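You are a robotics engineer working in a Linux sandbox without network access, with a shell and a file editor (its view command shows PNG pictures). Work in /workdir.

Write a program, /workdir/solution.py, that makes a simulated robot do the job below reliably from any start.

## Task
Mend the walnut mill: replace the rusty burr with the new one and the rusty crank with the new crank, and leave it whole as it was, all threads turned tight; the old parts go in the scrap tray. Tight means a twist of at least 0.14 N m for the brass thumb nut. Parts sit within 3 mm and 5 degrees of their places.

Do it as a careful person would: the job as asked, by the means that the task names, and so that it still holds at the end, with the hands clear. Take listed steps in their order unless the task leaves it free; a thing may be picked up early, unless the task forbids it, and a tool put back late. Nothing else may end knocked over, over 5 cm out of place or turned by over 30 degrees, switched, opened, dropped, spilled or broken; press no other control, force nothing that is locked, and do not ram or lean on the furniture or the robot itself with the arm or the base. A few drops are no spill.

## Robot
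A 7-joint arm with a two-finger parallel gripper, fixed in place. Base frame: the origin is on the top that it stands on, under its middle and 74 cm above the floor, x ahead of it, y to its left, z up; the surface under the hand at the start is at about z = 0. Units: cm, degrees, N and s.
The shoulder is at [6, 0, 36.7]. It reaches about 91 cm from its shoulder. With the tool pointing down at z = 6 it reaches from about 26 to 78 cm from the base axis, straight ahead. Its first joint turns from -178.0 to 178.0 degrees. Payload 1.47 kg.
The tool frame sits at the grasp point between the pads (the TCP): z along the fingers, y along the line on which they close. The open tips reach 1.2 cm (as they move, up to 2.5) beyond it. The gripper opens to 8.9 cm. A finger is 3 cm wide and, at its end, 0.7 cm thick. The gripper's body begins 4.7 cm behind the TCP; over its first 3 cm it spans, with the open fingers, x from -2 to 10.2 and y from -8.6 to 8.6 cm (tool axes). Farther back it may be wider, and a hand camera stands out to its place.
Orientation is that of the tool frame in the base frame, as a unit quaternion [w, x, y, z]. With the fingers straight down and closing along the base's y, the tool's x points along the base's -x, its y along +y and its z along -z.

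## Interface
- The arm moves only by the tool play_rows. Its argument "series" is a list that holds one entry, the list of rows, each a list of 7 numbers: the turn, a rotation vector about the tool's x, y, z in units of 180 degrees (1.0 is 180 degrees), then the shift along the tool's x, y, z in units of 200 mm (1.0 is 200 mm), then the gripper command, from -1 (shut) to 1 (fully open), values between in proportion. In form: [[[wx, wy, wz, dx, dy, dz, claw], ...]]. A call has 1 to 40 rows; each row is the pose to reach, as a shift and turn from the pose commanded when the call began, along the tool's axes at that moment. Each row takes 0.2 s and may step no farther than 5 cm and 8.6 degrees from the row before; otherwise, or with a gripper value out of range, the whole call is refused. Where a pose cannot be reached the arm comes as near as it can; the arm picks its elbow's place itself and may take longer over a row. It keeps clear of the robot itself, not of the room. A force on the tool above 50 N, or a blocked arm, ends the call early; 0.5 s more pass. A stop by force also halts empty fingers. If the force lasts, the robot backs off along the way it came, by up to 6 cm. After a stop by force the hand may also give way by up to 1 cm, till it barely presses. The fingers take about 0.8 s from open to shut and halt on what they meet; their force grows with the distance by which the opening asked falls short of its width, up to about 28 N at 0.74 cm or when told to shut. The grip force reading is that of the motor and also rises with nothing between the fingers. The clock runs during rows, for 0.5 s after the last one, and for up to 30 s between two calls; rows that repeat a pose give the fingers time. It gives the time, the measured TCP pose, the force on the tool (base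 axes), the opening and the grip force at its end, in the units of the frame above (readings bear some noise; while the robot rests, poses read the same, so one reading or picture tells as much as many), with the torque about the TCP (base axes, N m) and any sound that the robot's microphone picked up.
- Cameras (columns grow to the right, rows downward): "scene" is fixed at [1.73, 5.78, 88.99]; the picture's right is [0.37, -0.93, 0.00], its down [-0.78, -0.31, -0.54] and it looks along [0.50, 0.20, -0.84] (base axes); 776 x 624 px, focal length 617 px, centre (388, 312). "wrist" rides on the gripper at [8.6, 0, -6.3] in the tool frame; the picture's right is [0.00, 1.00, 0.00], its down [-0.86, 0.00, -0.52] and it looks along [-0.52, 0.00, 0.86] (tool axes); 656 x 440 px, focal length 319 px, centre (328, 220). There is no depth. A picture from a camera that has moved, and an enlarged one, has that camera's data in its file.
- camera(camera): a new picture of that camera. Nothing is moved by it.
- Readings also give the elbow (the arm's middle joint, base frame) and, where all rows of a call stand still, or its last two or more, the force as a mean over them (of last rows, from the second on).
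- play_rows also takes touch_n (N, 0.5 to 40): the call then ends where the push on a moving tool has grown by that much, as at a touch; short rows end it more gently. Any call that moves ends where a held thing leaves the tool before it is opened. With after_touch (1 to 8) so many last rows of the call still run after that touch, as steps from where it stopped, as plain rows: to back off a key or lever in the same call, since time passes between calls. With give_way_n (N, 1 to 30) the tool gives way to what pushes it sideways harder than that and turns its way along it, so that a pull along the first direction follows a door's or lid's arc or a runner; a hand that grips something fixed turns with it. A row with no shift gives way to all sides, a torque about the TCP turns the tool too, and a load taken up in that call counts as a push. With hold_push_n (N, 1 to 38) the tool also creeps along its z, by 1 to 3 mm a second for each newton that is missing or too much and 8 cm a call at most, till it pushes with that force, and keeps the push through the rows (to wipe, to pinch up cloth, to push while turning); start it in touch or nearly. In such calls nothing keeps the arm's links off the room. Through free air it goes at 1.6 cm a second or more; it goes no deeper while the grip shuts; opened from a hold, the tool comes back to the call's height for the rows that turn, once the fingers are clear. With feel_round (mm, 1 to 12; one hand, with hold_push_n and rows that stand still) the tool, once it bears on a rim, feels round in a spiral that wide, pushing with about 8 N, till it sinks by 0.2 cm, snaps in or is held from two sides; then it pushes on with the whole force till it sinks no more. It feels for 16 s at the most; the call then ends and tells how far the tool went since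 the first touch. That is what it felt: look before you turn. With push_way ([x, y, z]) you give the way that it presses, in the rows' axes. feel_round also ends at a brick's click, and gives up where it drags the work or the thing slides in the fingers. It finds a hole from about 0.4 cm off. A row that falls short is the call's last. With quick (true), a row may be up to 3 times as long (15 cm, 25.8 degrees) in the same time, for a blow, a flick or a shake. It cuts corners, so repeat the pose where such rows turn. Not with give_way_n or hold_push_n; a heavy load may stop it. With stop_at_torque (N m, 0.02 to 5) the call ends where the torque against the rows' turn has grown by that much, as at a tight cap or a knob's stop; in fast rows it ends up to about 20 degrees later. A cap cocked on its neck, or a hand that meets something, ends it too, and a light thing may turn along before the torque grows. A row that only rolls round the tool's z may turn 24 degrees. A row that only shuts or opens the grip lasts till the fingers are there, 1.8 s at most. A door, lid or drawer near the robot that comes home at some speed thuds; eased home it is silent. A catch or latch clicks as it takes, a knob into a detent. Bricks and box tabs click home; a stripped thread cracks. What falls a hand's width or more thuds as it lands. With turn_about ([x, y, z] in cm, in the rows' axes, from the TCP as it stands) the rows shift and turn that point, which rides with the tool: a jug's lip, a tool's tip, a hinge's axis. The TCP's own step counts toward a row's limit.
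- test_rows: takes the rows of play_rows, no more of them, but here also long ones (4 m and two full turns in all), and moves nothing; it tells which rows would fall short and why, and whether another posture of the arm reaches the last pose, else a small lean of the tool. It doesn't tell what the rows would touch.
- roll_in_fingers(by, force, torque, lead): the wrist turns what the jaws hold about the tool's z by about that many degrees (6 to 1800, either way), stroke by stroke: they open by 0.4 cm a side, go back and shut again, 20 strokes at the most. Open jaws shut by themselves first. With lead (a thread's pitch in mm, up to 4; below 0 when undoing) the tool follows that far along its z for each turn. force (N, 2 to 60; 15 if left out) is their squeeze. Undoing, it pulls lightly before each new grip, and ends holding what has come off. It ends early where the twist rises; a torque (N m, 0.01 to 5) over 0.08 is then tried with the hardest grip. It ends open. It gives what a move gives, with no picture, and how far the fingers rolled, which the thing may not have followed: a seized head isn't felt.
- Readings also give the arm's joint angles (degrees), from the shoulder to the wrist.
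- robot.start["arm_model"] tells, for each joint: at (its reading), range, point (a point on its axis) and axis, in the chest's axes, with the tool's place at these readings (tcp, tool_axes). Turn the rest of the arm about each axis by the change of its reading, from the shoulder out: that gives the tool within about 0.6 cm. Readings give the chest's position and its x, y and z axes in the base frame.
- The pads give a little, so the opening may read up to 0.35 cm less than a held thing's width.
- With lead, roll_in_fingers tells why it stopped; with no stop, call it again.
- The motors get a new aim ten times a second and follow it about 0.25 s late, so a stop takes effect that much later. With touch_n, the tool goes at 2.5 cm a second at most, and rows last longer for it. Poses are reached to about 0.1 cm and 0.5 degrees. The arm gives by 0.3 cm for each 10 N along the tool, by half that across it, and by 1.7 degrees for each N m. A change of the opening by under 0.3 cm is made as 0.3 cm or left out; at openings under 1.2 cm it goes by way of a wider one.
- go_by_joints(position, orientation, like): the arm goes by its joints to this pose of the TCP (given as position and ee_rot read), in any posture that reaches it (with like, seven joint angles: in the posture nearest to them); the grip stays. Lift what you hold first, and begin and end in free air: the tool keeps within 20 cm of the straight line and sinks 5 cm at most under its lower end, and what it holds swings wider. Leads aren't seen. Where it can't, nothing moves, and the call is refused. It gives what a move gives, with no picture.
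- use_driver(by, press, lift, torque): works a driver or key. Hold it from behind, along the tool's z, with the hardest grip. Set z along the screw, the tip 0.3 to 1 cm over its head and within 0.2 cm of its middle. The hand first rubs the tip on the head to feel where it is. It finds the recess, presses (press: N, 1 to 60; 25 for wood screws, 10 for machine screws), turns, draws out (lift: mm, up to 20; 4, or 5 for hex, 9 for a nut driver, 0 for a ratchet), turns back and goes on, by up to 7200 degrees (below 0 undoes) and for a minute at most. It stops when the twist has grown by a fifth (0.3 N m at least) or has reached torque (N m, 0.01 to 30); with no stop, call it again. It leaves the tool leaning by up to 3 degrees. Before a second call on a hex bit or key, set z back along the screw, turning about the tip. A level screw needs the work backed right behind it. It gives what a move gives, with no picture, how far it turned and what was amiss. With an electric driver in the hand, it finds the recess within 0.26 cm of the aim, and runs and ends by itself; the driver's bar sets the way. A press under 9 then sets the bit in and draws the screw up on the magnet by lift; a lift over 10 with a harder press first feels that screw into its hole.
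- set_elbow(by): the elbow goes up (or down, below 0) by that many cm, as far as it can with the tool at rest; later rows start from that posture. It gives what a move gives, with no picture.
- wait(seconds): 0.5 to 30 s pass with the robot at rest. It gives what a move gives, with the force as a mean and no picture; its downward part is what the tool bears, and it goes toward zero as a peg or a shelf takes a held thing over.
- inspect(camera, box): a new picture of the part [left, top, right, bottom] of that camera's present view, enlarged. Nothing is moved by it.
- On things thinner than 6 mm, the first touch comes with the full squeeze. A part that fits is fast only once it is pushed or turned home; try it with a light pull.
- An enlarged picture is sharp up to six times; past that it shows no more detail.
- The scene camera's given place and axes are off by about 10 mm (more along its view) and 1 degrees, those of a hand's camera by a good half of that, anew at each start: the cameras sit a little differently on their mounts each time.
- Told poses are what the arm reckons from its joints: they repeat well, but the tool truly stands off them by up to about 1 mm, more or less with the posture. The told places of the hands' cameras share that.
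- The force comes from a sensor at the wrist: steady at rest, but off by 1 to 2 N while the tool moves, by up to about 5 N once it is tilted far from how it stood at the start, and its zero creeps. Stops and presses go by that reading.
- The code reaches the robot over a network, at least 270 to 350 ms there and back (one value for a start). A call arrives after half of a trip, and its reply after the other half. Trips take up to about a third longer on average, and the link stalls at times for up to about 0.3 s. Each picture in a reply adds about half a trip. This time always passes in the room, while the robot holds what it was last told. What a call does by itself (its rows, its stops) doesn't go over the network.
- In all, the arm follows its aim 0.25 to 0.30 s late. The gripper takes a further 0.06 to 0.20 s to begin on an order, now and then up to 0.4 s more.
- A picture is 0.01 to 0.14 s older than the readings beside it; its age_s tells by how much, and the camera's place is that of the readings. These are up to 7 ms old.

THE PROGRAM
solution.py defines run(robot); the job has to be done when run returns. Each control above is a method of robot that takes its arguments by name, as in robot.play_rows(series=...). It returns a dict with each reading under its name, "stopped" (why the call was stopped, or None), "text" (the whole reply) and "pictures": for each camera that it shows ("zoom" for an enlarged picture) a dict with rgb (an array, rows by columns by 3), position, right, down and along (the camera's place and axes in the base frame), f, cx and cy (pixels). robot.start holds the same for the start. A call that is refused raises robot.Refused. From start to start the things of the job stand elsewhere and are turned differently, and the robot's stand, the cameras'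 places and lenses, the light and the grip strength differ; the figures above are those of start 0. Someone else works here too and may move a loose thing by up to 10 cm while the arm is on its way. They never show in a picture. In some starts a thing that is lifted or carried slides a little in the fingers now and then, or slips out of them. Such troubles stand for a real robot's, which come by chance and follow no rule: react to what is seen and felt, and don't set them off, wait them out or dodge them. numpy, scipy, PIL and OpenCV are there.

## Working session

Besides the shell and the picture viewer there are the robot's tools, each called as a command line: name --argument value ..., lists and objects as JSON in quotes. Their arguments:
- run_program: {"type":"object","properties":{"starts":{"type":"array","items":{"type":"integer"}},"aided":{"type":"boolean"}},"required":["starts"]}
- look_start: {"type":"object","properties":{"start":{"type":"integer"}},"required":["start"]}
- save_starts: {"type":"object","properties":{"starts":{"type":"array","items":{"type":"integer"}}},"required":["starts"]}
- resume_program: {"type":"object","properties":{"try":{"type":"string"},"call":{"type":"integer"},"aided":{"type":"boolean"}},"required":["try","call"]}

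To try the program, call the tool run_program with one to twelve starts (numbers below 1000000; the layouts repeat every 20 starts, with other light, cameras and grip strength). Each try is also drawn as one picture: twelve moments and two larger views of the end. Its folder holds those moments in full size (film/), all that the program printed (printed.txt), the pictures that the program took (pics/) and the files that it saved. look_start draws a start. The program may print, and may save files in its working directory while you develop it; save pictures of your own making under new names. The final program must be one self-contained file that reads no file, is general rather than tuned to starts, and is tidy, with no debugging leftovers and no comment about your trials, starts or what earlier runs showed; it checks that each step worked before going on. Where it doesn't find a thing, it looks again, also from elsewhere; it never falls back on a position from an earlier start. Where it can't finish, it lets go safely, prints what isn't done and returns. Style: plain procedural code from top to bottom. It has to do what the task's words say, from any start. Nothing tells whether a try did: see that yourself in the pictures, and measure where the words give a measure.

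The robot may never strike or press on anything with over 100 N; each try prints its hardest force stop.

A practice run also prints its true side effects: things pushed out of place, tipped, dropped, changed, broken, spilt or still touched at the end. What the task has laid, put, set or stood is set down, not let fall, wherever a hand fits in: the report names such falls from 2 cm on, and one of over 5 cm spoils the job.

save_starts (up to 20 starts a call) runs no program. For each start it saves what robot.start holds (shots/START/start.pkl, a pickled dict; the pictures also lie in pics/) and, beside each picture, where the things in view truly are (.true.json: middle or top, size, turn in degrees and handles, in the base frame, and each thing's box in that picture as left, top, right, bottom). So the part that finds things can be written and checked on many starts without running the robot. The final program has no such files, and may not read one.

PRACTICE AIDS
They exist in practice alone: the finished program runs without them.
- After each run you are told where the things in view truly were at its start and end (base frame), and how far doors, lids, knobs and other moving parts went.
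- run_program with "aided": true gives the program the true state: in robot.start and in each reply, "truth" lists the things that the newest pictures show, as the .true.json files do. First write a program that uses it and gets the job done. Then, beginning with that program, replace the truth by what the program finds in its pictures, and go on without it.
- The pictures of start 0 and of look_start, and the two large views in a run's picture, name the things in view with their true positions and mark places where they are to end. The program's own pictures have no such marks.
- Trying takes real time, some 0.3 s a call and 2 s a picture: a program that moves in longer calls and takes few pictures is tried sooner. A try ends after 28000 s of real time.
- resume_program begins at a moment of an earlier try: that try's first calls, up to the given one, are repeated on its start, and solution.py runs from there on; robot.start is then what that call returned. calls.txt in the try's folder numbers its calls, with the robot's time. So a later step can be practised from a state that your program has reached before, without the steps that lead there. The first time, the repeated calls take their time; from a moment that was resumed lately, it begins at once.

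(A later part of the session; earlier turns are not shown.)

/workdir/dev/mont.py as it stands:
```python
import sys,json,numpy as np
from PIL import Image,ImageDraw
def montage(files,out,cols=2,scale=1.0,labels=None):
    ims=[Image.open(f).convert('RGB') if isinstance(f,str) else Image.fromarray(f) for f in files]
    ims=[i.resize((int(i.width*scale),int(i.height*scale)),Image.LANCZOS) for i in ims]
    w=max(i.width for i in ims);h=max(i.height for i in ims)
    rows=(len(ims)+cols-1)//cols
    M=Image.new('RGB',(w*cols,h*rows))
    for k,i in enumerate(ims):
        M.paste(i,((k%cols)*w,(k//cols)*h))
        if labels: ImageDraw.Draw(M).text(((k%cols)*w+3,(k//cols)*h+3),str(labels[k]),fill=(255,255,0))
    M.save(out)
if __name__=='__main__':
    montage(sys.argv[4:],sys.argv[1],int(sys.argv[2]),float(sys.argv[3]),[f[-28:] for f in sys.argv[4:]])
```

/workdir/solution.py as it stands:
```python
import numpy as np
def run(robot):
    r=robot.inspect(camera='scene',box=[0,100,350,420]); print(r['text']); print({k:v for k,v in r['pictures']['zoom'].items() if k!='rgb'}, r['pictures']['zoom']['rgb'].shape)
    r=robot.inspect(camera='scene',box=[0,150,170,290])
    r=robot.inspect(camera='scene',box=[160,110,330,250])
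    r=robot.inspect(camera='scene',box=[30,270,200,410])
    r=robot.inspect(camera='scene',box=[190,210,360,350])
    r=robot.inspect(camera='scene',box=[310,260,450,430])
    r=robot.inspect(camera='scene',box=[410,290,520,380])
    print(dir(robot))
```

```bash
cd /workdir; ls -R runs/002_start15; cat runs/002_start15/calls.txt; cat runs/002_start15/printed.txt | head -30; python3 dev/mont.py dev/m0.png 2 1 runs/002_start15/pics/00{2,3,4,5}_zoom.png; python3 dev/mont.py dev/m1.png 2 1 runs/002_start15/pics/00{6,7}_zoom.png
```

```text
runs/002_start15:
calls.txt
film
film.png
pics
printed.txt
solution.py

runs/002_start15/film:
00_0s.png
01_0s.png
02_0s.png
03_0s.png
04_0s.png
05_0s.png
06_4s.png
07_4s.png
08_4s.png
09_4s.png
10_4s.png
11_4s.png

runs/002_start15/pics:
000_scene.json
000_scene.png
000_wrist.json
000_wrist.png
001_zoom.json
001_zoom.png
002_zoom.json
002_zoom.png
003_zoom.json
003_zoom.png
004_zoom.json
004_zoom.png
005_zoom.json
005_zoom.png
006_zoom.json
006_zoom.png
007_zoom.json
007_zoom.png
1 0.2 s inspect
2 0.8 s inspect
3 1.3 s inspect
4 2.0 s inspect
5 2.6 s inspect
6 3.1 s inspect
7 3.7 s inspect
1.95 times; it has an f, cx and cy of its own
{'position': array([ 37.23, 101.71,  62.93]), 'right': array([-0.9978, -0.0656,  0.    ]), 'down': array([-0.0374,  0.5695, -0.8211]), 'along': array([ 0.0538, -0.8194, -0.5707]), 'f': 1393.2, 'cx': 756.6, 'cy': 413.4, 'age_s': 0.085} (624, 776, 3)
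['Refused', '__class__', '__delattr__', '__dict__', '__dir__', '__doc__', '__eq__', '__firstlineno__', '__format__', '__ge__', '__getattr__', '__getattribute__', '__getstate__', '__gt__', '__hash__', '__init__', '__init_subclass__', '__le__', '__lt__', '__module__', '__ne__', '__new__', '__reduce__', '__reduce_ex__', '__repr__', '__setattr__', '__sizeof__', '__static_attributes__', '__str__', '__subclasshook__', '__weakref__', '_answer', '_n', 'start']
```

View /workdir/dev/m0.png

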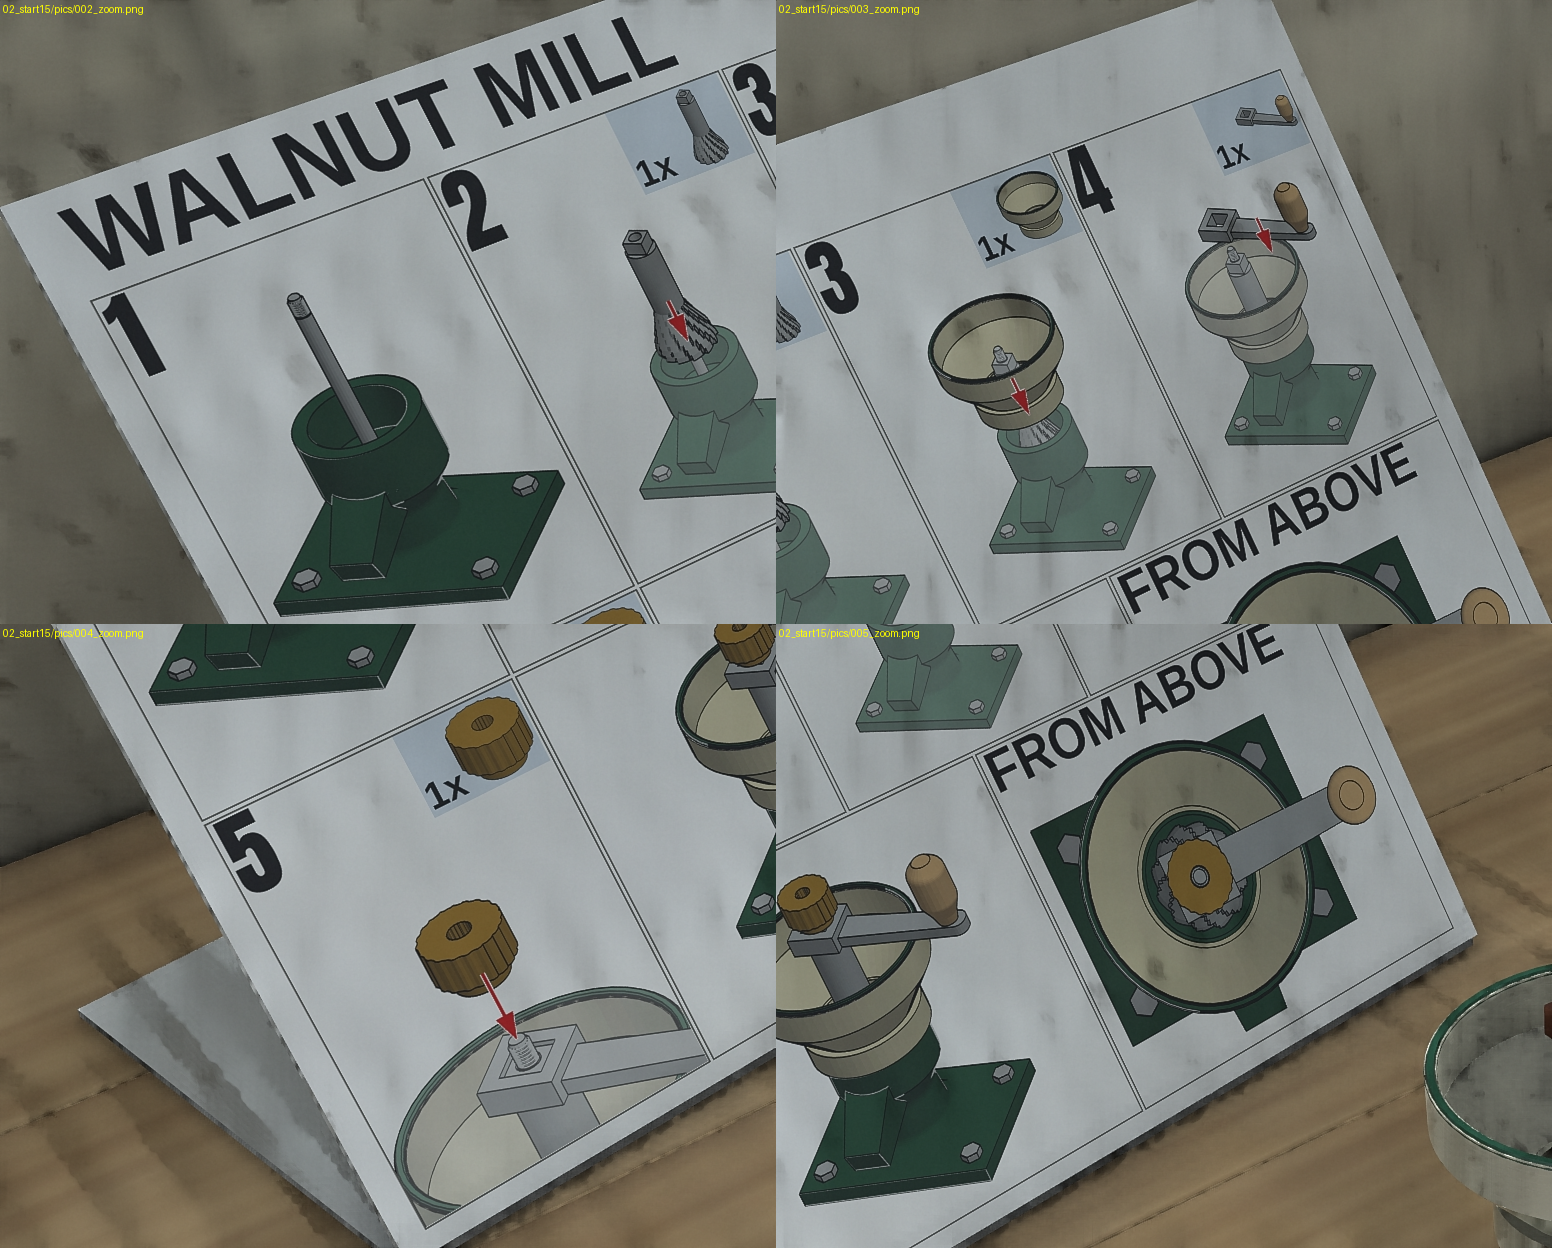

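View /workdir/dev/m1.png

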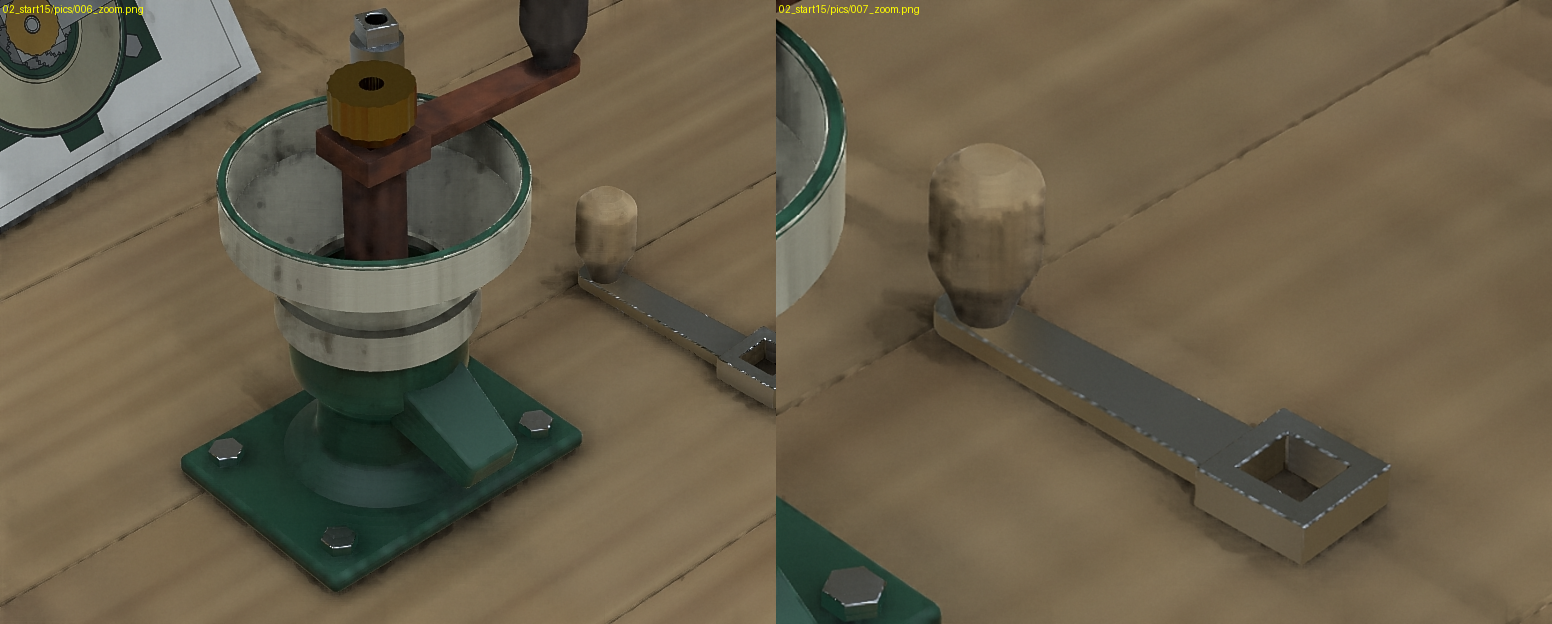

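```bash
cd /workdir; cat > dev/lib0.py <<'E'
import numpy as np, pickle, json, os
from scipy.spatial.transform import Rotation as Rot
np.set_printoptions(precision=3,suppress=True,linewidth=160)
def quatR(q): return Rot.from_quat([q[1],q[2],q[3],q[0]]).as_matrix()
def Rquat(R):
    x,y,z,w=Rot.from_matrix(R).as_quat(); return [w,x,y,z]
def rz(a): return Rot.from_euler('z',a,degrees=True).as_matrix()
def ry(a): return Rot.from_euler('y',a,degrees=True).as_matrix()
def rx(a): return Rot.from_euler('x',a,degrees=True).as_matrix()
def down(yaw,pitch=0,roll=0):
    # tool x points along yaw; pitch>0 tips the fingers toward tool x
    return rz(yaw)@np.diag([1.,-1,-1])@ry(pitch)@rx(roll)
class S: pass
def init(robot):
    S.robot=robot; S.last=robot.start; S.claw=1.0; S.log=[]
    S.p=np.array(S.last['position']); S.R=quatR(S.last['ee_rot'])
def note(r,tag=''):
    S.last=r
    R=quatR(r['ee_rot'])
    print(tag,'t',r['time_s'],'p',r['position'],'yaw %.1f'%np.degrees(np.arctan2(R[1,0],R[0,0])),'F',r['force'],'M',r['moment'],'gap',r['finger_gap'],r['grasp_force'],'q',np.round(r['joint angles']).astype(int).tolist(),r['stopped'] or '')
    return r
def sync():
    S.p=np.array(S.last['position']); S.R=quatR(S.last['ee_rot'])
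def rows_to(p,R,claw,step=4.0,turn=8.0,hold=0):
    d=S.R.T@(np.array(p)-S.p); w=Rot.from_matrix(S.R.T@R).as_rotvec(degrees=True)
    n=max(1,int(np.ceil(max(np.linalg.norm(d)/step,np.linalg.norm(w)/turn))))
    rows=[[*(w*k/n/180),*(d*k/n/20),claw] for k in range(1,n+1)]
    return [[float(x) for x in r] for r in rows+[rows[-1]]*hold]
def move(p=None,R=None,claw=None,step=4.0,hold=0,tag='move',**kw):
    p=S.p if p is None else np.array(p,float); R=S.R if R is None else R
    if claw is not None: S.claw=claw
    r=S.robot.play_rows(series=[rows_to(p,R,S.claw,step,hold=hold)],**kw)
    note(r,tag)
    if r['stopped'] or kw.get('hold_push_n') or kw.get('give_way_n'): sync()
    else: S.p,S.R=p,R
    return r
def jgo(p,R,like=None):
    kw={} if like is None else {'like':[float(x) for x in like]}
    r=S.robot.go_by_joints(position=[float(x) for x in p],orientation=[float(x) for x in Rquat(R)],**kw)
    note(r,'jgo'); S.p,S.R=np.array(p,float),R
    return r
def gap2claw(g): return float(np.clip(g/8.9*2-1,-1,1))
def proj(pic,P):
    d=np.array(P,float)-pic['position']; z=d@pic['along']
    return np.stack([pic['cx']+pic['f']*(d@pic['right'])/z,pic['cy']+pic['f']*(d@pic['down'])/z],-1)
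def keep(r,name):
    S.log.append((name,{k:v for k,v in r.items()})); pickle.dump(S.log,open('log.pkl','wb'))
def snap(cam='wrist',name=''):
    r=S.robot.camera(camera=cam); keep(r,name); return r['pictures'][cam]
def zoom(pic,P,rad,cam='wrist',name=''):
    u=proj(pic,P); z=(np.array(P)-pic['position'])@pic['along']; h=pic['f']*rad/z
    H,W=pic['rgb'].shape[:2]
    box=[max(0,u[0]-h*W/H),max(0,u[1]-h),min(W,u[0]+h*W/H),min(H,u[1]+h)]
    r=S.robot.inspect(camera=cam,box=[int(round(b)) for b in box]); keep(r,name); return r['pictures']['zoom']
def truth(name,r=None):
    t=(r or S.robot.start)['truth']
    if isinstance(t,dict): t=t['things']
    for x in t:
        if x['name']==name: return x
E
cat > dev/e1.py <<'E'
def run(robot):
    init(robot)
    print(robot.start['truth'])
    m=np.array(truth('brass thumb nut')['centre']); m[2]=16.3
    az=np.degrees(np.arctan2(m[1],m[0]-6))
    r=jgo([m[0],m[1],30],down(az),[az,0,0,100,0,100,0]); print(r['text']); print(r.keys())
    r=move([m[0],m[1],21],down(az)); print(r['text']); print(r.keys(), r['pictures'].keys())
    for a in (0,70,140,70,0,-70,-140):
        move([m[0],m[1],21],down(az+a))
        pic=snap(); zoom(pic,m,2.5)
    r=robot.test_rows(series=[[[0,0,0,0,0,-3,1]]]); print(r)
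E
cat dev/lib0.py dev/e1.py > solution.py
```

```text
(no output)
```

run_program --starts '[15]' --aided true

```text
start 15: the program ran to its end; ended at 31 s after 24 calls; force stops 0; side effects: none; picture: runs/003_start15/film.png
truly, at the start (base frame, cm): new burr middle [45.2, 10.0, 4.4], turned 116.0 degrees; enamel hopper middle [43.8, 26.9, 9.8], turned -135.0 degrees; new crank middle [32.6, 18.7, 2.3], turned -41.0 degrees; brass thumb nut middle [43.8, 26.9, 15.3], turned -135.0 degrees; rusty burr middle [43.8, 26.9, 9.9], turned -135.0 degrees; rusty crank middle [40.9, 24.0, 15.5], turned -135.0 degrees; scrap top [61.5, 47.4, 0.4], turned -135.0 degrees
truly, at the end (base frame, cm): new burr middle [45.2, 10.0, 4.4], turned 116.0 degrees; enamel hopper middle [43.8, 26.9, 9.8], turned -135.0 degrees; new crank middle [32.6, 18.7, 2.3], turned -41.0 degrees; brass thumb nut middle [43.8, 26.9, 15.3], turned -135.0 degrees; rusty burr middle [43.8, 26.9, 9.9], turned -135.0 degrees; rusty crank middle [40.9, 24.0, 15.5], turned -135.0 degrees; scrap top [61.5, 47.4, 0.4], turned -135.0 degrees; leaflet middle [71.6, 12.1, 13.3], turned -127.0 degrees; scrap tray middle [61.5, 47.4, 1.4], turned -135.0 degrees
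low a turn about the tool's z of", 'chest position', 'chest axes', 'truth', 'pictures']) dict_keys([])
move t 6.3 p [43.79, 26.93, 20.97] yaw 35.4 F [-0.1, 0.2, -0.1] M [-0.04, -0.01, 0.01] gap 8.88 0.1 q [37, 8, -1, 128, 0, 44, 0] 
move t 10.1 p [43.8, 26.89, 20.97] yaw 105.5 F [0.2, -0.1, -0.2] M [0.02, 0.03, 0.0] gap 8.88 0.0 q [30, 8, 5, 128, -1, 44, -69] 
move t 14.0 p [43.77, 26.92, 20.98] yaw 175.5 F [0.1, 0.2, 0.1] M [-0.03, 0.04, 0.01] gap 8.88 0.2 q [24, 8, 11, 128, -2, 44, -138] 
move t 17.8 p [43.82, 26.93, 20.97] yaw 105.4 F [0.2, 0.2, 0.0] M [-0.02, 0.02, 0.01] gap 8.88 0.0 q [29, 8, 7, 128, -1, 44, -69] 
move t 21.6 p [43.82, 26.92, 20.99] yaw 35.2 F [-0.1, -0.4, 0.1] M [0.06, -0.02, 0.01] gap 8.88 0.1 q [33, 8, 2, 128, 0, 44, 0] 
move t 25.6 p [43.81, 26.92, 20.96] yaw -34.8 F [0.1, 0.1, -0.2] M [-0.02, 0.02, 0.02] gap 8.88 0.0 q [38, 8, -2, 128, 0, 44, 70] 
move t 29.4 p [43.82, 26.91, 21.01] yaw -104.5 F [-0.2, 0.0, -0.1] M [0.01, -0.02, 0.01] gap 8.88 0.1 q [42, 8, -7, 128, 1, 44, 139] 
{'stopped': None, 'text': 'would fall short: row 1 (row 1: the arm is stretched; short by 17.0 cm and 0.0 degrees; no clear posture reaches the last pose from here)', 'would fall short': 'row 1 (row 1: the arm is stretched; short by 17.0 cm and 0.0 degrees; no clear posture reaches the last pose from here)', 'truth': [{'name': 'new burr', 'centre': [45.2, 10.0, 4.4], 'size': [4.4, 4.2, 8.7], 'yaw': 116.0, 'tilt': 0, 'foot_top_z': [0.0, 8.7]}, {'name': 'enamel hopper', 'centre': [43.8, 26.9, 9.8], 'size': [10.7, 10.7, 5.6], 'yaw': -135.0, 'tilt': 0, 'foot_top_z': [7.0, 12.6]}, {'name': 'new crank', 'centre': [32.6, 18.7, 2.3], 'size': [10.9, 2.8, 4.5], 'yaw': -41.0, 'tilt': 0, 'foot_top_z': [0.0, 4.5]}, {'name': 'brass thumb nut', 'centre': [43.8, 26.9, 15.3], 'size': [3.0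, 3.0, 1.9], 'yaw': -135.0, 'tilt': 0, 'foot_top_z': [14.4, 16.3]}, {'name': 'rusty burr', 'centre': [43.8, 26.9, 9.9], 'size': [4.4, 4.2, 8.7], 'yaw': -135.0, 'tilt': 0, 'foot_top_z': [5.5, 14.2]}, {'name': 'rusty crank', 'centre': [40.9, 24.0, 15.5], 'size': [10.9, 2.8, 4.5], 'yaw': -135.0, 'tilt': 2, 'foot_top_z': [13.0, 17.9]}, {'name': 'scrap', 'top': [61.5, 47.4, 0.4], 'size': [18.4, 13.4], 'yaw': -135.0}, {'name': 'leaflet', 'centre': [71.6, 12.1, 13.3], 'size': [42.0, 19.3, 26.5], 'yaw': -127.0, 'tilt': 0, 'foot_top_z': [0.0, 26.5]}, {'name': 'scrap tray', 'centre': [61.5, 47.4, 1.4], 'size': [19.0, 14.0, 2.8], 'yaw': -135.0, 'tilt': 0, 'foot_top_z': [0.0, 2.8]}], 'pictures': {}}
```

```bash
cd /workdir; sed -n 2,40p runs/003_start15/printed.txt | cut -c1-700 | grep -v '^move'; ls runs/003_start15/pics | grep png | tr '\n' ' '; cd runs/003_start15/pics; python3 /workdir/dev/mont.py /workdir/dev/m0.png 3 1 $(ls *_wrist.png | sed -n '2p;3p;4p;7p;8p') $(ls *zoom.png | head -1)
```

```text
jgo t 3.6 p [43.86, 26.91, 29.98] yaw 35.3 F [-0.4, 0.2, 0.2] M [-0.02, -0.05, 0.01] gap 8.88 0.1 q [37, 1, -2, 121, 0, 59, 0] 
time_s: 3.6
position: [43.86, 26.91, 29.98]
ee_rot: [0.001, 0.953, 0.303, -0.001]
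force: [-0.4, 0.2, 0.2]
moment: [-0.02, -0.05, 0.01]
finger_gap: 8.88
grasp_force: 0.1
joint angles: [37.2, 0.8, -1.7, 120.7, -0.1, 58.7, 0.2]
elbow: [10.6, 3.31, 65.91]
chest position: [0.01, 0.01, 36.71]
chest axes: [[1.0, 0.0, 0.0], [0.0, 1.0, 0.0], [0.0, 0.0, 1.0]]
dict_keys(['stopped', 'text', 'time_s', 'position', 'ee_rot', 'force', 'moment', 'finger_gap', 'grasp_force', 'joint angles', 'elbow', 'chest position', 'chest axes', 'truth', 'pictures'])
time_s: 5.1
position: [43.82, 26.95, 21.02]
ee_rot: [0.001, 0.953, 0.304, -0.001]
force: [-0.2, 0.0, 0.0]
moment: [0.01, -0.03, 0.0]
finger_gap: 8.88
grasp_force: 0.1
joint angles: [36.7, 8.4, -1.2, 127.5, 0.1, 44.2, 0.1]
elbow: [13.68, 5.59, 64.9]
joints allow a turn about the tool's z of: [180.0, -180.0]
chest position: [0.01, 0.01, 36.71]
chest axes: [[1.0, 0.0, 0.0], [0.0, 1.0, 0.0], [0.0, 0.0, 1.0]]
dict_keys(['stopped', 'text', 'time_s', 'position', 'ee_rot', 'force', 'moment', 'finger_gap', 'grasp_force', 'joint angles', 'elbow', "joints allow a turn about the tool's z of", 'chest position', 'chest axes', 'truth', 'pictures']) dict_keys([])
{'stopped': None, 'text': 'would fall short: row 1 (row 1: the arm is stretched; short by 17.0 cm and 0.0 degrees; no clear posture reaches the last pose from here)', 'would fall short': 'row 1 (row 1: the arm is stretched; short by 17.0 cm and 0.0 degrees; no clear posture reaches the last pose from here)', 'truth': [{'name': 'new burr', 'centre': [45.2, 10.0, 4.4], 'size': [4.4, 4.2, 8.7], 'yaw': 116.0, 'tilt': 0, 'foot_top_z': [0.0, 8.7]}, {'name': 'enamel hopper', 'centre': [43.8, 26.9, 9.8], 'size': [10.7, 10.7, 5.6], 'yaw': -135.0, 'tilt': 0, 'foot_top_z': [7.0, 12.6]}, {'name': 'new crank', 'centre': [32.6, 18.7, 2.3], 'size': [10.9, 2.8, 4.5], 'yaw': -41.0, 'tilt': 0, 'foot_top_z':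 [
000_scene.png 000_wrist.png 005_wrist.png 006_zoom.png 008_wrist.png 010_zoom.png 012_wrist.png 013_zoom.png 016_wrist.png 017_zoom.png 019_wrist.png 020_zoom.png 023_wrist.png 024_zoom.png 026_wrist.png 027_zoom.png 
```

View /workdir/dev/m0.png

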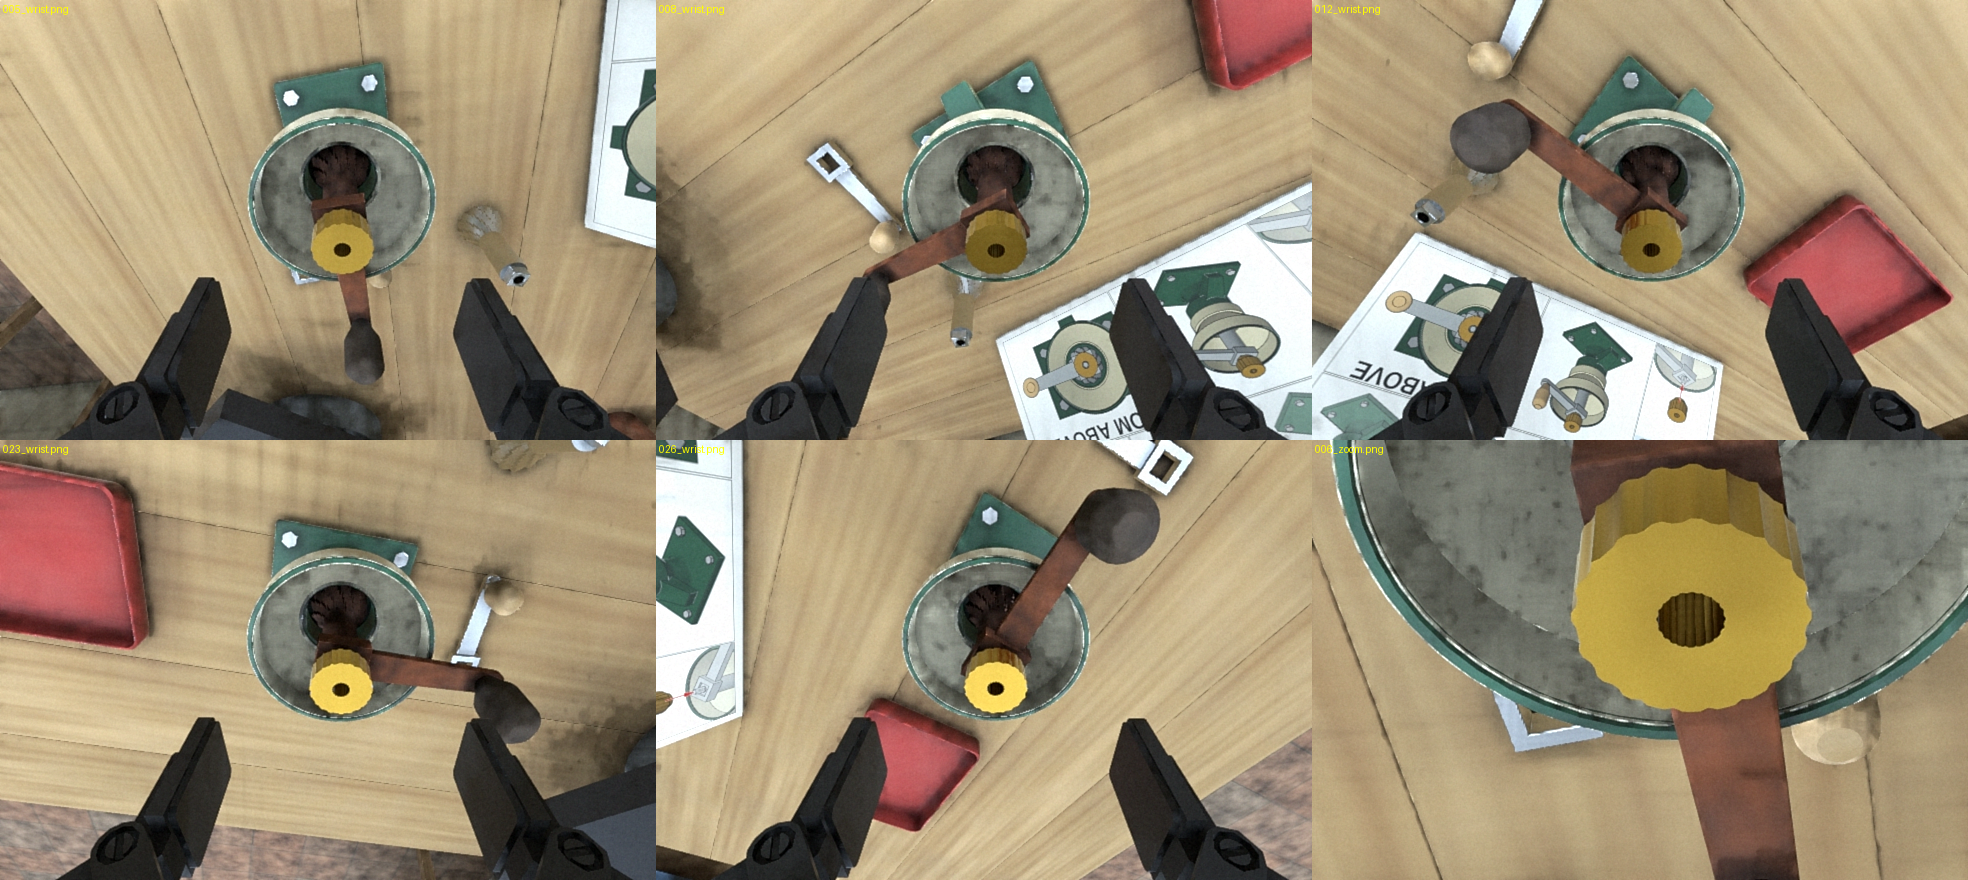

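View /workdir/runs/003_start15/film.png

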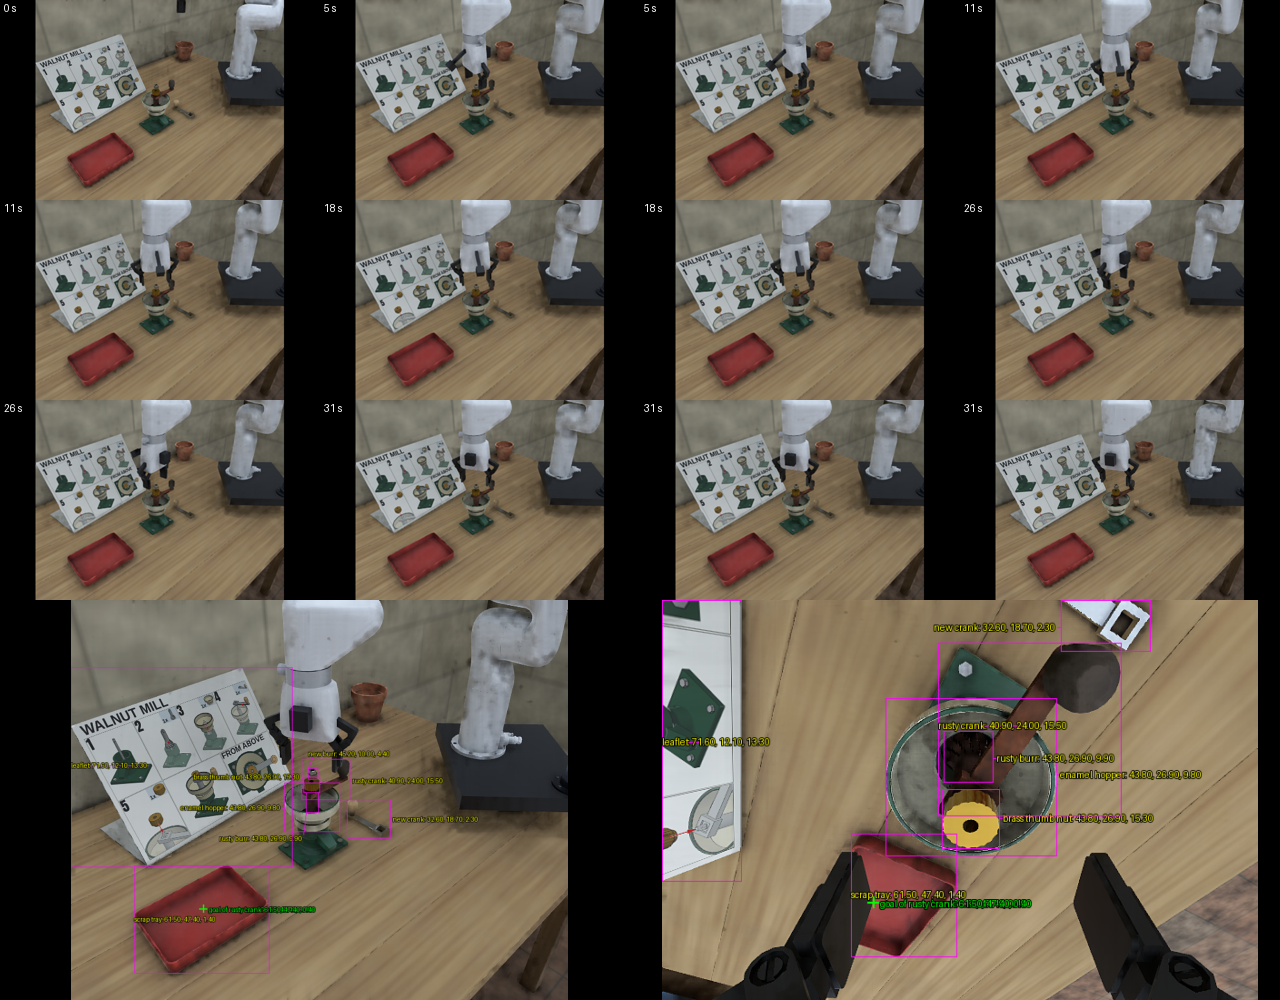

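```bash
cd /workdir; cat >> dev/lib0.py <<'E'
def extra(r):
    skip=('time_s','position','ee_rot','force','moment','finger_gap','grasp_force','joint angles','elbow','chest','joints allow')
    t=[l for l in r['text'].split('\n') if not l.startswith(skip)]
    if t: print('   >>',' | '.join(t))
def tr(*names):
    r=S.robot.camera(camera='scene'); d={x['name']:x for x in r['truth']}
    r=S.robot.camera(camera='wrist'); d.update({x['name']:x for x in r['truth']})
    for n in names:
        for k,x in d.items():
            if n in k: print('   T',k,x.get('centre'),'yaw',x['yaw'],'tilt',x.get('tilt'),x.get('foot_top_z'))
    return d
def tip(g): return 1.2+np.sqrt(5.5**2-(3.5465-(8.89-g)/2)**2)-4.204
def roll(**kw):
    r=S.robot.roll_in_fingers(**kw); note(r,'roll'); extra(r); sync(); S.claw=gap2claw(r['finger_gap']); return r
E
cat > dev/e1.py <<'E'
def run(robot):
    init(robot)
    m=np.array(truth('brass thumb nut')['centre']); m[2]=16.3
    az=np.degrees(np.arctan2(m[1],m[0]-6))
    r=jgo([m[0],m[1],30],down(az),[az,0,0,100,0,100,0])
    move([m[0],m[1],21],down(az),claw=gap2claw(4.2))
    move([m[0],m[1],17.3],touch_n=5)
    extra(move(claw=-1,hold=2))
    tr('nut','rusty')
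    for k in range(3):
        roll(by=-360,force=25,lead=-1.5)
        tr('nut','rusty')
E
cat dev/lib0.py dev/e1.py > solution.py
```

```text
(no output)
```

run_program --starts '[15]' --aided true

```text
start 15: the program ran to its end; ended at 118 s after 15 calls; force stops 0; side effects: none; picture: runs/004_start15/film.png
truly, at the start (base frame, cm): new burr middle [45.2, 10.0, 4.4], turned 116.0 degrees; enamel hopper middle [43.8, 26.9, 9.8], turned -135.0 degrees; new crank middle [32.6, 18.7, 2.3], turned -41.0 degrees; brass thumb nut middle [43.8, 26.9, 15.3], turned -135.0 degrees; rusty burr middle [43.8, 26.9, 9.9], turned -135.0 degrees; rusty crank middle [40.9, 24.0, 15.5], turned -135.0 degrees; scrap top [61.5, 47.4, 0.4], turned -135.0 degrees
truly, at the end (base frame, cm): new burr middle [45.2, 10.0, 4.4], turned 116.0 degrees; enamel hopper middle [43.8, 26.9, 9.8], turned -135.0 degrees; new crank middle [32.6, 18.7, 2.3], turned -41.0 degrees; brass thumb nut middle [43.8, 26.9, 15.7], turned -130.0 degrees; rusty burr middle [43.8, 26.9, 9.9], turned -135.0 degrees; rusty crank middle [40.9, 23.7, 15.1], turned -132.0 degrees; scrap top [61.5, 47.4, 0.4], turned -135.0 degrees; scrap tray middle [61.5, 47.4, 1.4], turned -135.0 degrees; leaflet middle [71.6, 12.1, 13.3], turned -127.0 degrees
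jgo t 3.6 p [43.86, 26.91, 29.98] yaw 35.3 F [-0.4, 0.2, 0.2] M [-0.02, -0.05, 0.01] gap 8.88 0.1 q [37, 1, -2, 121, 0, 59, 0] 
move t 5.1 p [43.78, 26.93, 20.94] yaw 35.4 F [0.0, -0.1, -0.1] M [0.01, 0.0, 0.0] gap 4.24 0.0 q [37, 8, -1, 128, 0, 44, 0] 
move t 7.6 p [43.77, 26.93, 17.32] yaw 35.4 F [0.3, -0.1, 0.0] M [0.03, 0.05, 0.0] gap 4.24 0.0 q [36, 13, -1, 129, 0, 38, 0] 
move t 9.5 p [43.82, 26.87, 17.32] yaw 35.3 F [1.7, -2.0, 0.4] M [-0.05, 0.02, -0.03] gap 2.95 27.8 q [36, 13, -1, 129, 0, 38, 0] 
   >> mean force: [1.06, -1.28, 0.26]
   T brass thumb nut [43.8, 26.9, 15.3] yaw -135.0 tilt 0 [14.4, 16.3]
   T rusty burr [43.8, 26.9, 9.9] yaw -135.0 tilt 0 [5.5, 14.2]
   T rusty crank [40.9, 24.0, 15.5] yaw -135.0 tilt 2 [13.0, 17.9]
roll t 54.9 p [43.82, 26.85, 17.38] yaw 34.3 F [0.5, -0.2, 0.3] M [0.02, 0.06, 0.02] gap 4.44 0.0 q [29, 12, 6, 129, -2, 38, 2] 
   >> mean force: [0.5, -0.15, 0.36] | fingers rolled: -360.0 | strokes: 5
   T brass thumb nut [43.8, 26.9, 15.4] yaw -130.0 tilt 0 [14.5, 16.4]
   T rusty burr [43.8, 26.9, 9.9] yaw -135.0 tilt 0 [5.5, 14.2]
   T rusty crank [41.0, 23.8, 15.3] yaw -132.0 tilt 5 [12.5, 18.0]
roll t 81.8 p [43.84, 26.86, 17.47] yaw -145.3 F [0.4, -0.2, 0.0] M [0.02, 0.07, 0.02] gap 4.44 0.1 q [-19, 22, 55, 128, -27, 42, -160] 
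   >> mean force: [0.41, -0.1, 0.05] | fingers rolled: -360.0 | strokes: 3
   T brass thumb nut [43.8, 26.9, 15.6] yaw -130.0 tilt 0 [14.6, 16.5]
   T rusty burr [43.8, 26.9, 9.9] yaw -135.0 tilt 0 [5.5, 14.2]
   T rusty crank [40.9, 23.8, 15.1] yaw -132.0 tilt 9 [12.1, 18.2]
roll t 116.9 p [43.89, 26.89, 17.61] yaw -145.2 F [0.4, -0.1, 0.0] M [0.0, 0.07, 0.01] gap 4.44 0.2 q [-19, 22, 55, 128, -26, 42, -160] 
   >> mean force: [0.38, -0.16, 0.0] | fingers rolled: -360.0 | strokes: 3
   T brass thumb nut [43.8, 26.9, 15.7] yaw -130.0 tilt 0 [14.7, 16.6]
   T rusty burr [43.8, 26.9, 9.9] yaw -135.0 tilt 0 [5.5, 14.2]
   T rusty crank [40.9, 23.7, 15.1] yaw -132.0 tilt 9 [11.9, 18.2]
```

```bash
cd /workdir; cat > dev/e1.py <<'E'
def run(robot):
    init(robot); S.claw=gap2claw(4.4)
    roll(by=-1800,force=25,lead=-1.25)
    tr('nut','rusty')
    pic=snap(); zoom(pic,S.p-[0,0,2],3)
    S.claw=-1
    move(S.p+[0,0,3],hold=2)
    tr('nut','rusty')
    pic=snap(); zoom(pic,S.p-[0,0,3],4)
    pic=snap('scene'); zoom(pic,S.p-[0,0,5],5,'scene')
E
cat dev/lib0.py dev/e1.py > solution.py
```

```text
(no output)
```

resume_program --try "004_start15" --call 15 --aided true

```text
start 15: the program ran to its end; ended at 188 s after 12 calls; force stops 0; side effects: none; picture: runs/005_start15/film.png
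truly, at the start (base frame, cm): new burr middle [45.2, 10.0, 4.4], turned 116.0 degrees; enamel hopper middle [43.8, 26.9, 9.8], turned -135.0 degrees; new crank middle [32.6, 18.7, 2.3], turned -41.0 degrees; brass thumb nut middle [43.8, 26.9, 15.3], turned -135.0 degrees; rusty burr middle [43.8, 26.9, 9.9], turned -135.0 degrees; rusty crank middle [40.9, 24.0, 15.5], turned -135.0 degrees; scrap top [61.5, 47.4, 0.4], turned -135.0 degrees
truly, at the end (base frame, cm): new burr middle [45.2, 10.0, 4.4], turned 116.0 degrees; enamel hopper middle [43.8, 26.9, 9.8], turned -135.0 degrees; new crank middle [32.6, 18.7, 2.3], turned -41.0 degrees; brass thumb nut middle [43.8, 26.9, 15.9], turned -110.0 degrees; rusty burr middle [43.8, 26.9, 9.9], turned -135.0 degrees; rusty crank middle [40.9, 23.7, 15.1], turned -132.0 degrees; scrap top [61.5, 47.4, 0.4], turned -135.0 degrees; leaflet middle [71.6, 12.1, 13.3], turned -127.0 degrees; scrap tray middle [61.5, 47.4, 1.4], turned -135.0 degrees
roll t 180.1 p [43.82, 26.86, 17.87] yaw -125.0 F [0.5, -0.6, 0.3] M [0.08, 0.07, 0.02] gap 4.44 0.0 q [-25, 25, 62, 127, -33, 45, -176] 
   >> mean force: [0.58, -0.47, 0.17] | fingers rolled: -740.0 | strokes: 5
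   T brass thumb nut [43.8, 26.9, 15.9] yaw -110.0 tilt 0 [15.0, 16.9]
   T rusty burr [43.8, 26.9, 9.9] yaw -135.0 tilt 0 [5.5, 14.2]
   T rusty crank [40.9, 23.7, 15.1] yaw -132.0 tilt 9 [11.9, 18.2]
move t 184.6 p [43.91, 26.81, 20.87] yaw -125.0 F [0.4, -0.3, 0.6] M [0.06, 0.05, 0.02] gap 0.0 22.7 q [-33, 26, 72, 126, -33, 51, -175] 
   T brass thumb nut [43.8, 26.9, 15.9] yaw -110.0 tilt 0 [15.0, 16.9]
   T rusty burr [43.8, 26.9, 9.9] yaw -135.0 tilt 0 [5.5, 14.2]
   T rusty crank [40.9, 23.7, 15.1] yaw -132.0 tilt 9 [11.9, 18.2]
```

```bash
cd /workdir; ls runs; cd runs/005*/pics; python3 /workdir/dev/mont.py /workdir/dev/m0.png 3 0.9 $(ls *zoom.png)
```

```text
002_start15
003_start15
004_start15
005_start15
```

View /workdir/dev/m0.png

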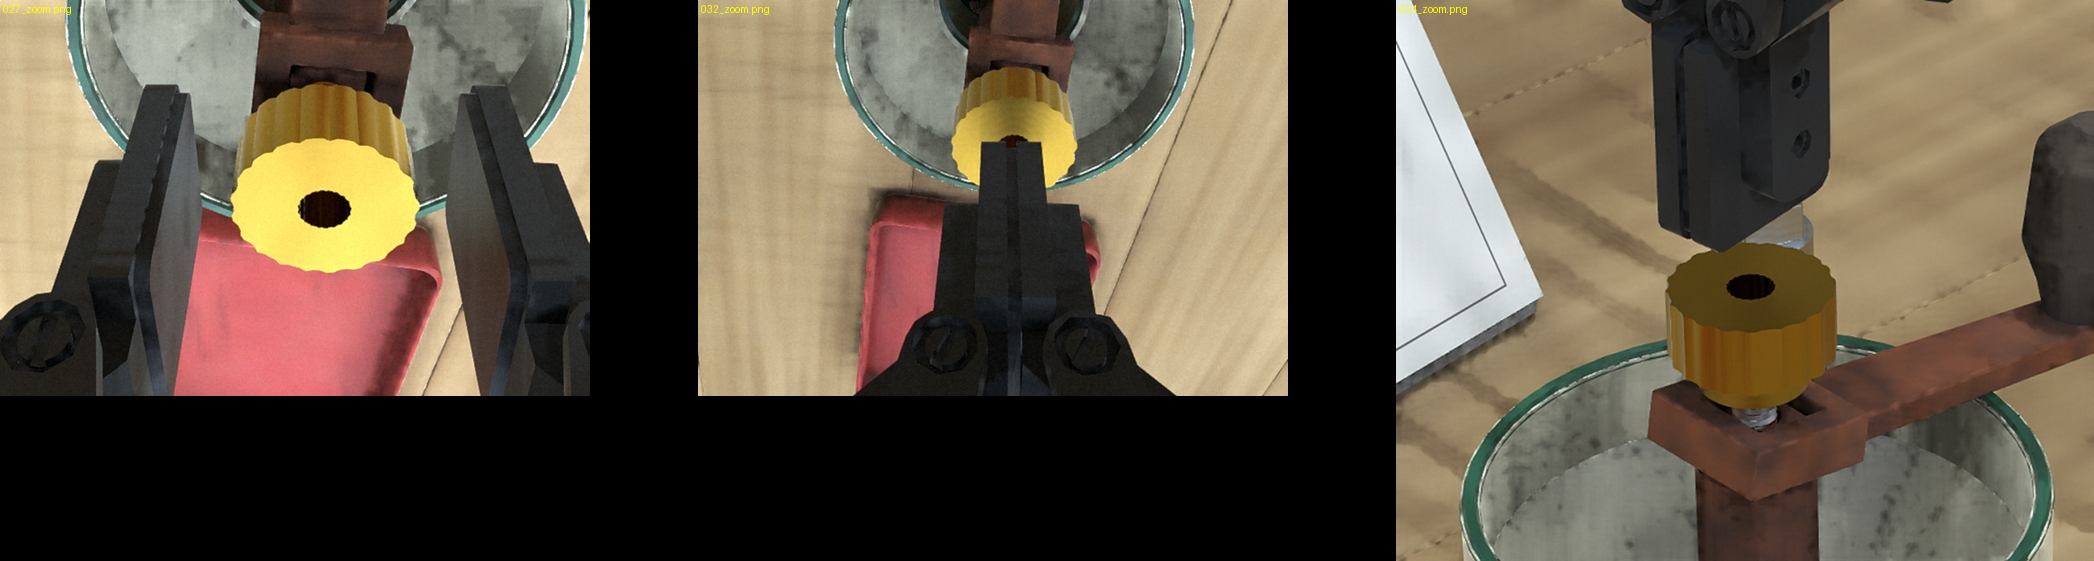

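```bash
cd /workdir; tail -14 runs/005*/calls.txt | head -5; cat >> dev/lib0.py <<'E'
def spin(deg,claw=None,step=24,**kw):
    if claw is not None: S.claw=claw
    n=int(np.ceil(abs(deg)/step))
    rows=[[0,0,deg*k/n/180,0,0,0,S.claw] for k in range(1,n+1)]
    r=S.robot.play_rows(series=[rows],**kw); note(r,'spin'); extra(r)
    if r['stopped']: sync()
    else: S.R=S.R@rz(deg)
    return r
def grip(g,hold=0):
    S.claw=-1 if g<=0 else gap2claw(g)
    r=S.robot.play_rows(series=[[[0,0,0,0,0,0,S.claw]]*(1+hold)]); note(r,'grip'); extra(r); return r
E
cat > dev/e1.py <<'E'
def run(robot):
    init(robot); S.claw=gap2claw(4.4)
    move([43.82,26.87,17.9],down(-125))
    spin(300)
    for k in range(4):
        grip(0)
        spin(-300)
        z=S.p[2]
        r=move(S.p+[0,0,0.3],hold=2); extra(r)
        tr('nut')
        if r['mean force'][2]>-2: break
        move(S.p-[0,0,0.2])
        grip(4)
        spin(300)
    move(S.p+[0,0,3],hold=2)
    tr('nut','rusty')
    pic=snap(); zoom(pic,S.p-[0,0,3],4)
    pic=snap('scene'); zoom(pic,S.p-[0,0,5],5,'scene')
E
cat dev/lib0.py dev/e1.py > solution.py
```

```text
14 117.3 s camera
15 118.0 s camera
16 180.1 s roll_in_fingers
17 180.4 s camera
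18 181.0 s camera
```

resume_program --try "005_start15" --call 16 --aided true

```text
start 15: the program ran to its end; ended at 212 s after 22 calls; force stops 0; side effects: wm nut is still touched; picture: runs/006_start15/film.png
truly, at the start (base frame, cm): new burr middle [45.2, 10.0, 4.4], turned 116.0 degrees; enamel hopper middle [43.8, 26.9, 9.8], turned -135.0 degrees; new crank middle [32.6, 18.7, 2.3], turned -41.0 degrees; brass thumb nut middle [43.8, 26.9, 15.3], turned -135.0 degrees; rusty burr middle [43.8, 26.9, 9.9], turned -135.0 degrees; rusty crank middle [40.9, 24.0, 15.5], turned -135.0 degrees; scrap top [61.5, 47.4, 0.4], turned -135.0 degrees
truly, at the end (base frame, cm): new burr middle [45.2, 10.0, 4.4], turned 116.0 degrees; enamel hopper middle [43.8, 26.9, 9.8], turned -135.0 degrees; new crank middle [32.6, 18.7, 2.3], turned -41.0 degrees; brass thumb nut middle [43.8, 26.9, 19.4], turned 130.0 degrees; rusty burr middle [43.8, 26.9, 9.9], turned -135.0 degrees; rusty crank middle [40.9, 23.7, 15.1], turned -132.0 degrees; scrap top [61.5, 47.4, 0.4], turned -135.0 degrees; leaflet middle [71.6, 12.1, 13.3], turned -127.0 degrees; scrap tray middle [61.5, 47.4, 1.4], turned -135.0 degrees
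move t 181.2 p [43.84, 26.85, 17.95] yaw -125.0 F [0.4, -0.1, 0.0] M [0.01, 0.05, 0.02] gap 4.44 0.1 q [-27, 26, 64, 127, -34, 45, -175] 
spin t 184.8 p [43.86, 26.84, 17.94] yaw -65.0 F [0.1, -0.6, 0.3] M [0.11, 0.01, 0.03] gap 4.44 0.1 q [19, 12, 17, 129, -6, 39, 105] 
grip t 186.9 p [43.87, 26.83, 17.97] yaw -64.9 F [-0.5, -0.9, 0.5] M [0.06, 0.06, 0.03] gap 2.88 27.8 q [19, 12, 17, 129, -6, 40, 105] 
   >> mean force: [-0.35, -0.85, 0.48]
spin t 190.5 p [43.82, 26.83, 18.07] yaw -124.8 F [-0.8, -1.8, 3.4] M [0.01, 0.12, 0.02] gap 2.88 27.8 q [-30, 29, 67, 127, -38, 48, -173] 
move t 192.0 p [43.82, 26.83, 18.07] yaw -125.0 F [1.5, 1.0, -5.7] M [0.04, -0.01, 0.05] gap 2.88 27.8 q [-31, 31, 69, 127, -39, 48, -172] 
   >> mean force: [1.65, 1.15, -4.76]
   T brass thumb nut [43.8, 26.9, 16.1] yaw -170.0 tilt 0 [15.1, 17.0]
move t 194.3 p [43.82, 26.83, 18.07] yaw -125.1 F [-0.3, -0.9, -0.1] M [0.0, 0.05, 0.02] gap 2.88 27.9 q [-32, 32, 70, 126, -41, 50, -170] 
grip t 195.9 p [43.83, 26.84, 18.07] yaw -125.1 F [0.4, -0.1, -0.1] M [0.02, 0.05, 0.03] gap 4.04 0.1 q [-32, 32, 70, 126, -41, 50, -170] 
   >> mean force: [0.14, -0.25, -0.07]
spin t 199.4 p [43.87, 26.86, 18.03] yaw -65.0 F [0.4, -1.0, 0.1] M [0.14, 0.05, 0.02] gap 4.04 0.1 q [16, 13, 20, 129, -7, 40, 105] 
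grip t 201.0 p [43.86, 26.85, 18.02] yaw -65.0 F [-0.5, -1.0, 0.5] M [0.08, 0.06, 0.02] gap 2.88 28.1 q [16, 13, 20, 129, -7, 40, 105] 
   >> mean force: [-0.13, -0.94, 0.33]
spin t 204.6 p [43.87, 26.88, 18.04] yaw -124.7 F [-0.1, -1.0, 0.2] M [0.03, 0.05, 0.03] gap 2.88 27.6 q [-32, 33, 70, 126, -42, 50, -170] 
move t 206.1 p [43.87, 26.89, 18.32] yaw -124.9 F [0.2, -0.2, -0.4] M [0.03, 0.02, 0.02] gap 2.88 28.2 q [-32, 33, 71, 126, -42, 50, -170] 
   >> mean force: [0.13, -0.21, -0.39]
   T brass thumb nut [43.8, 26.9, 16.3] yaw 130.0 tilt 0 [15.4, 17.3]
move t 208.8 p [43.84, 26.84, 21.36] yaw -124.9 F [0.2, -0.2, -0.5] M [0.04, 0.01, 0.02] gap 2.88 27.9 q [-39, 35, 80, 125, -43, 56, -169] 
   T brass thumb nut [43.8, 26.9, 19.4] yaw 130.0 tilt 0 [18.4, 20.3]
   T rusty burr [43.8, 26.9, 9.9] yaw -135.0 tilt 0 [5.5, 14.2]
   T rusty crank [40.9, 23.7, 15.1] yaw -132.0 tilt 9 [11.9, 18.2]
```

```bash
cd /workdir; cd runs/006*/pics; python3 /workdir/dev/mont.py /workdir/dev/m0.png 3 0.9 $(ls *zoom.png)
```

```text
(no output)
```

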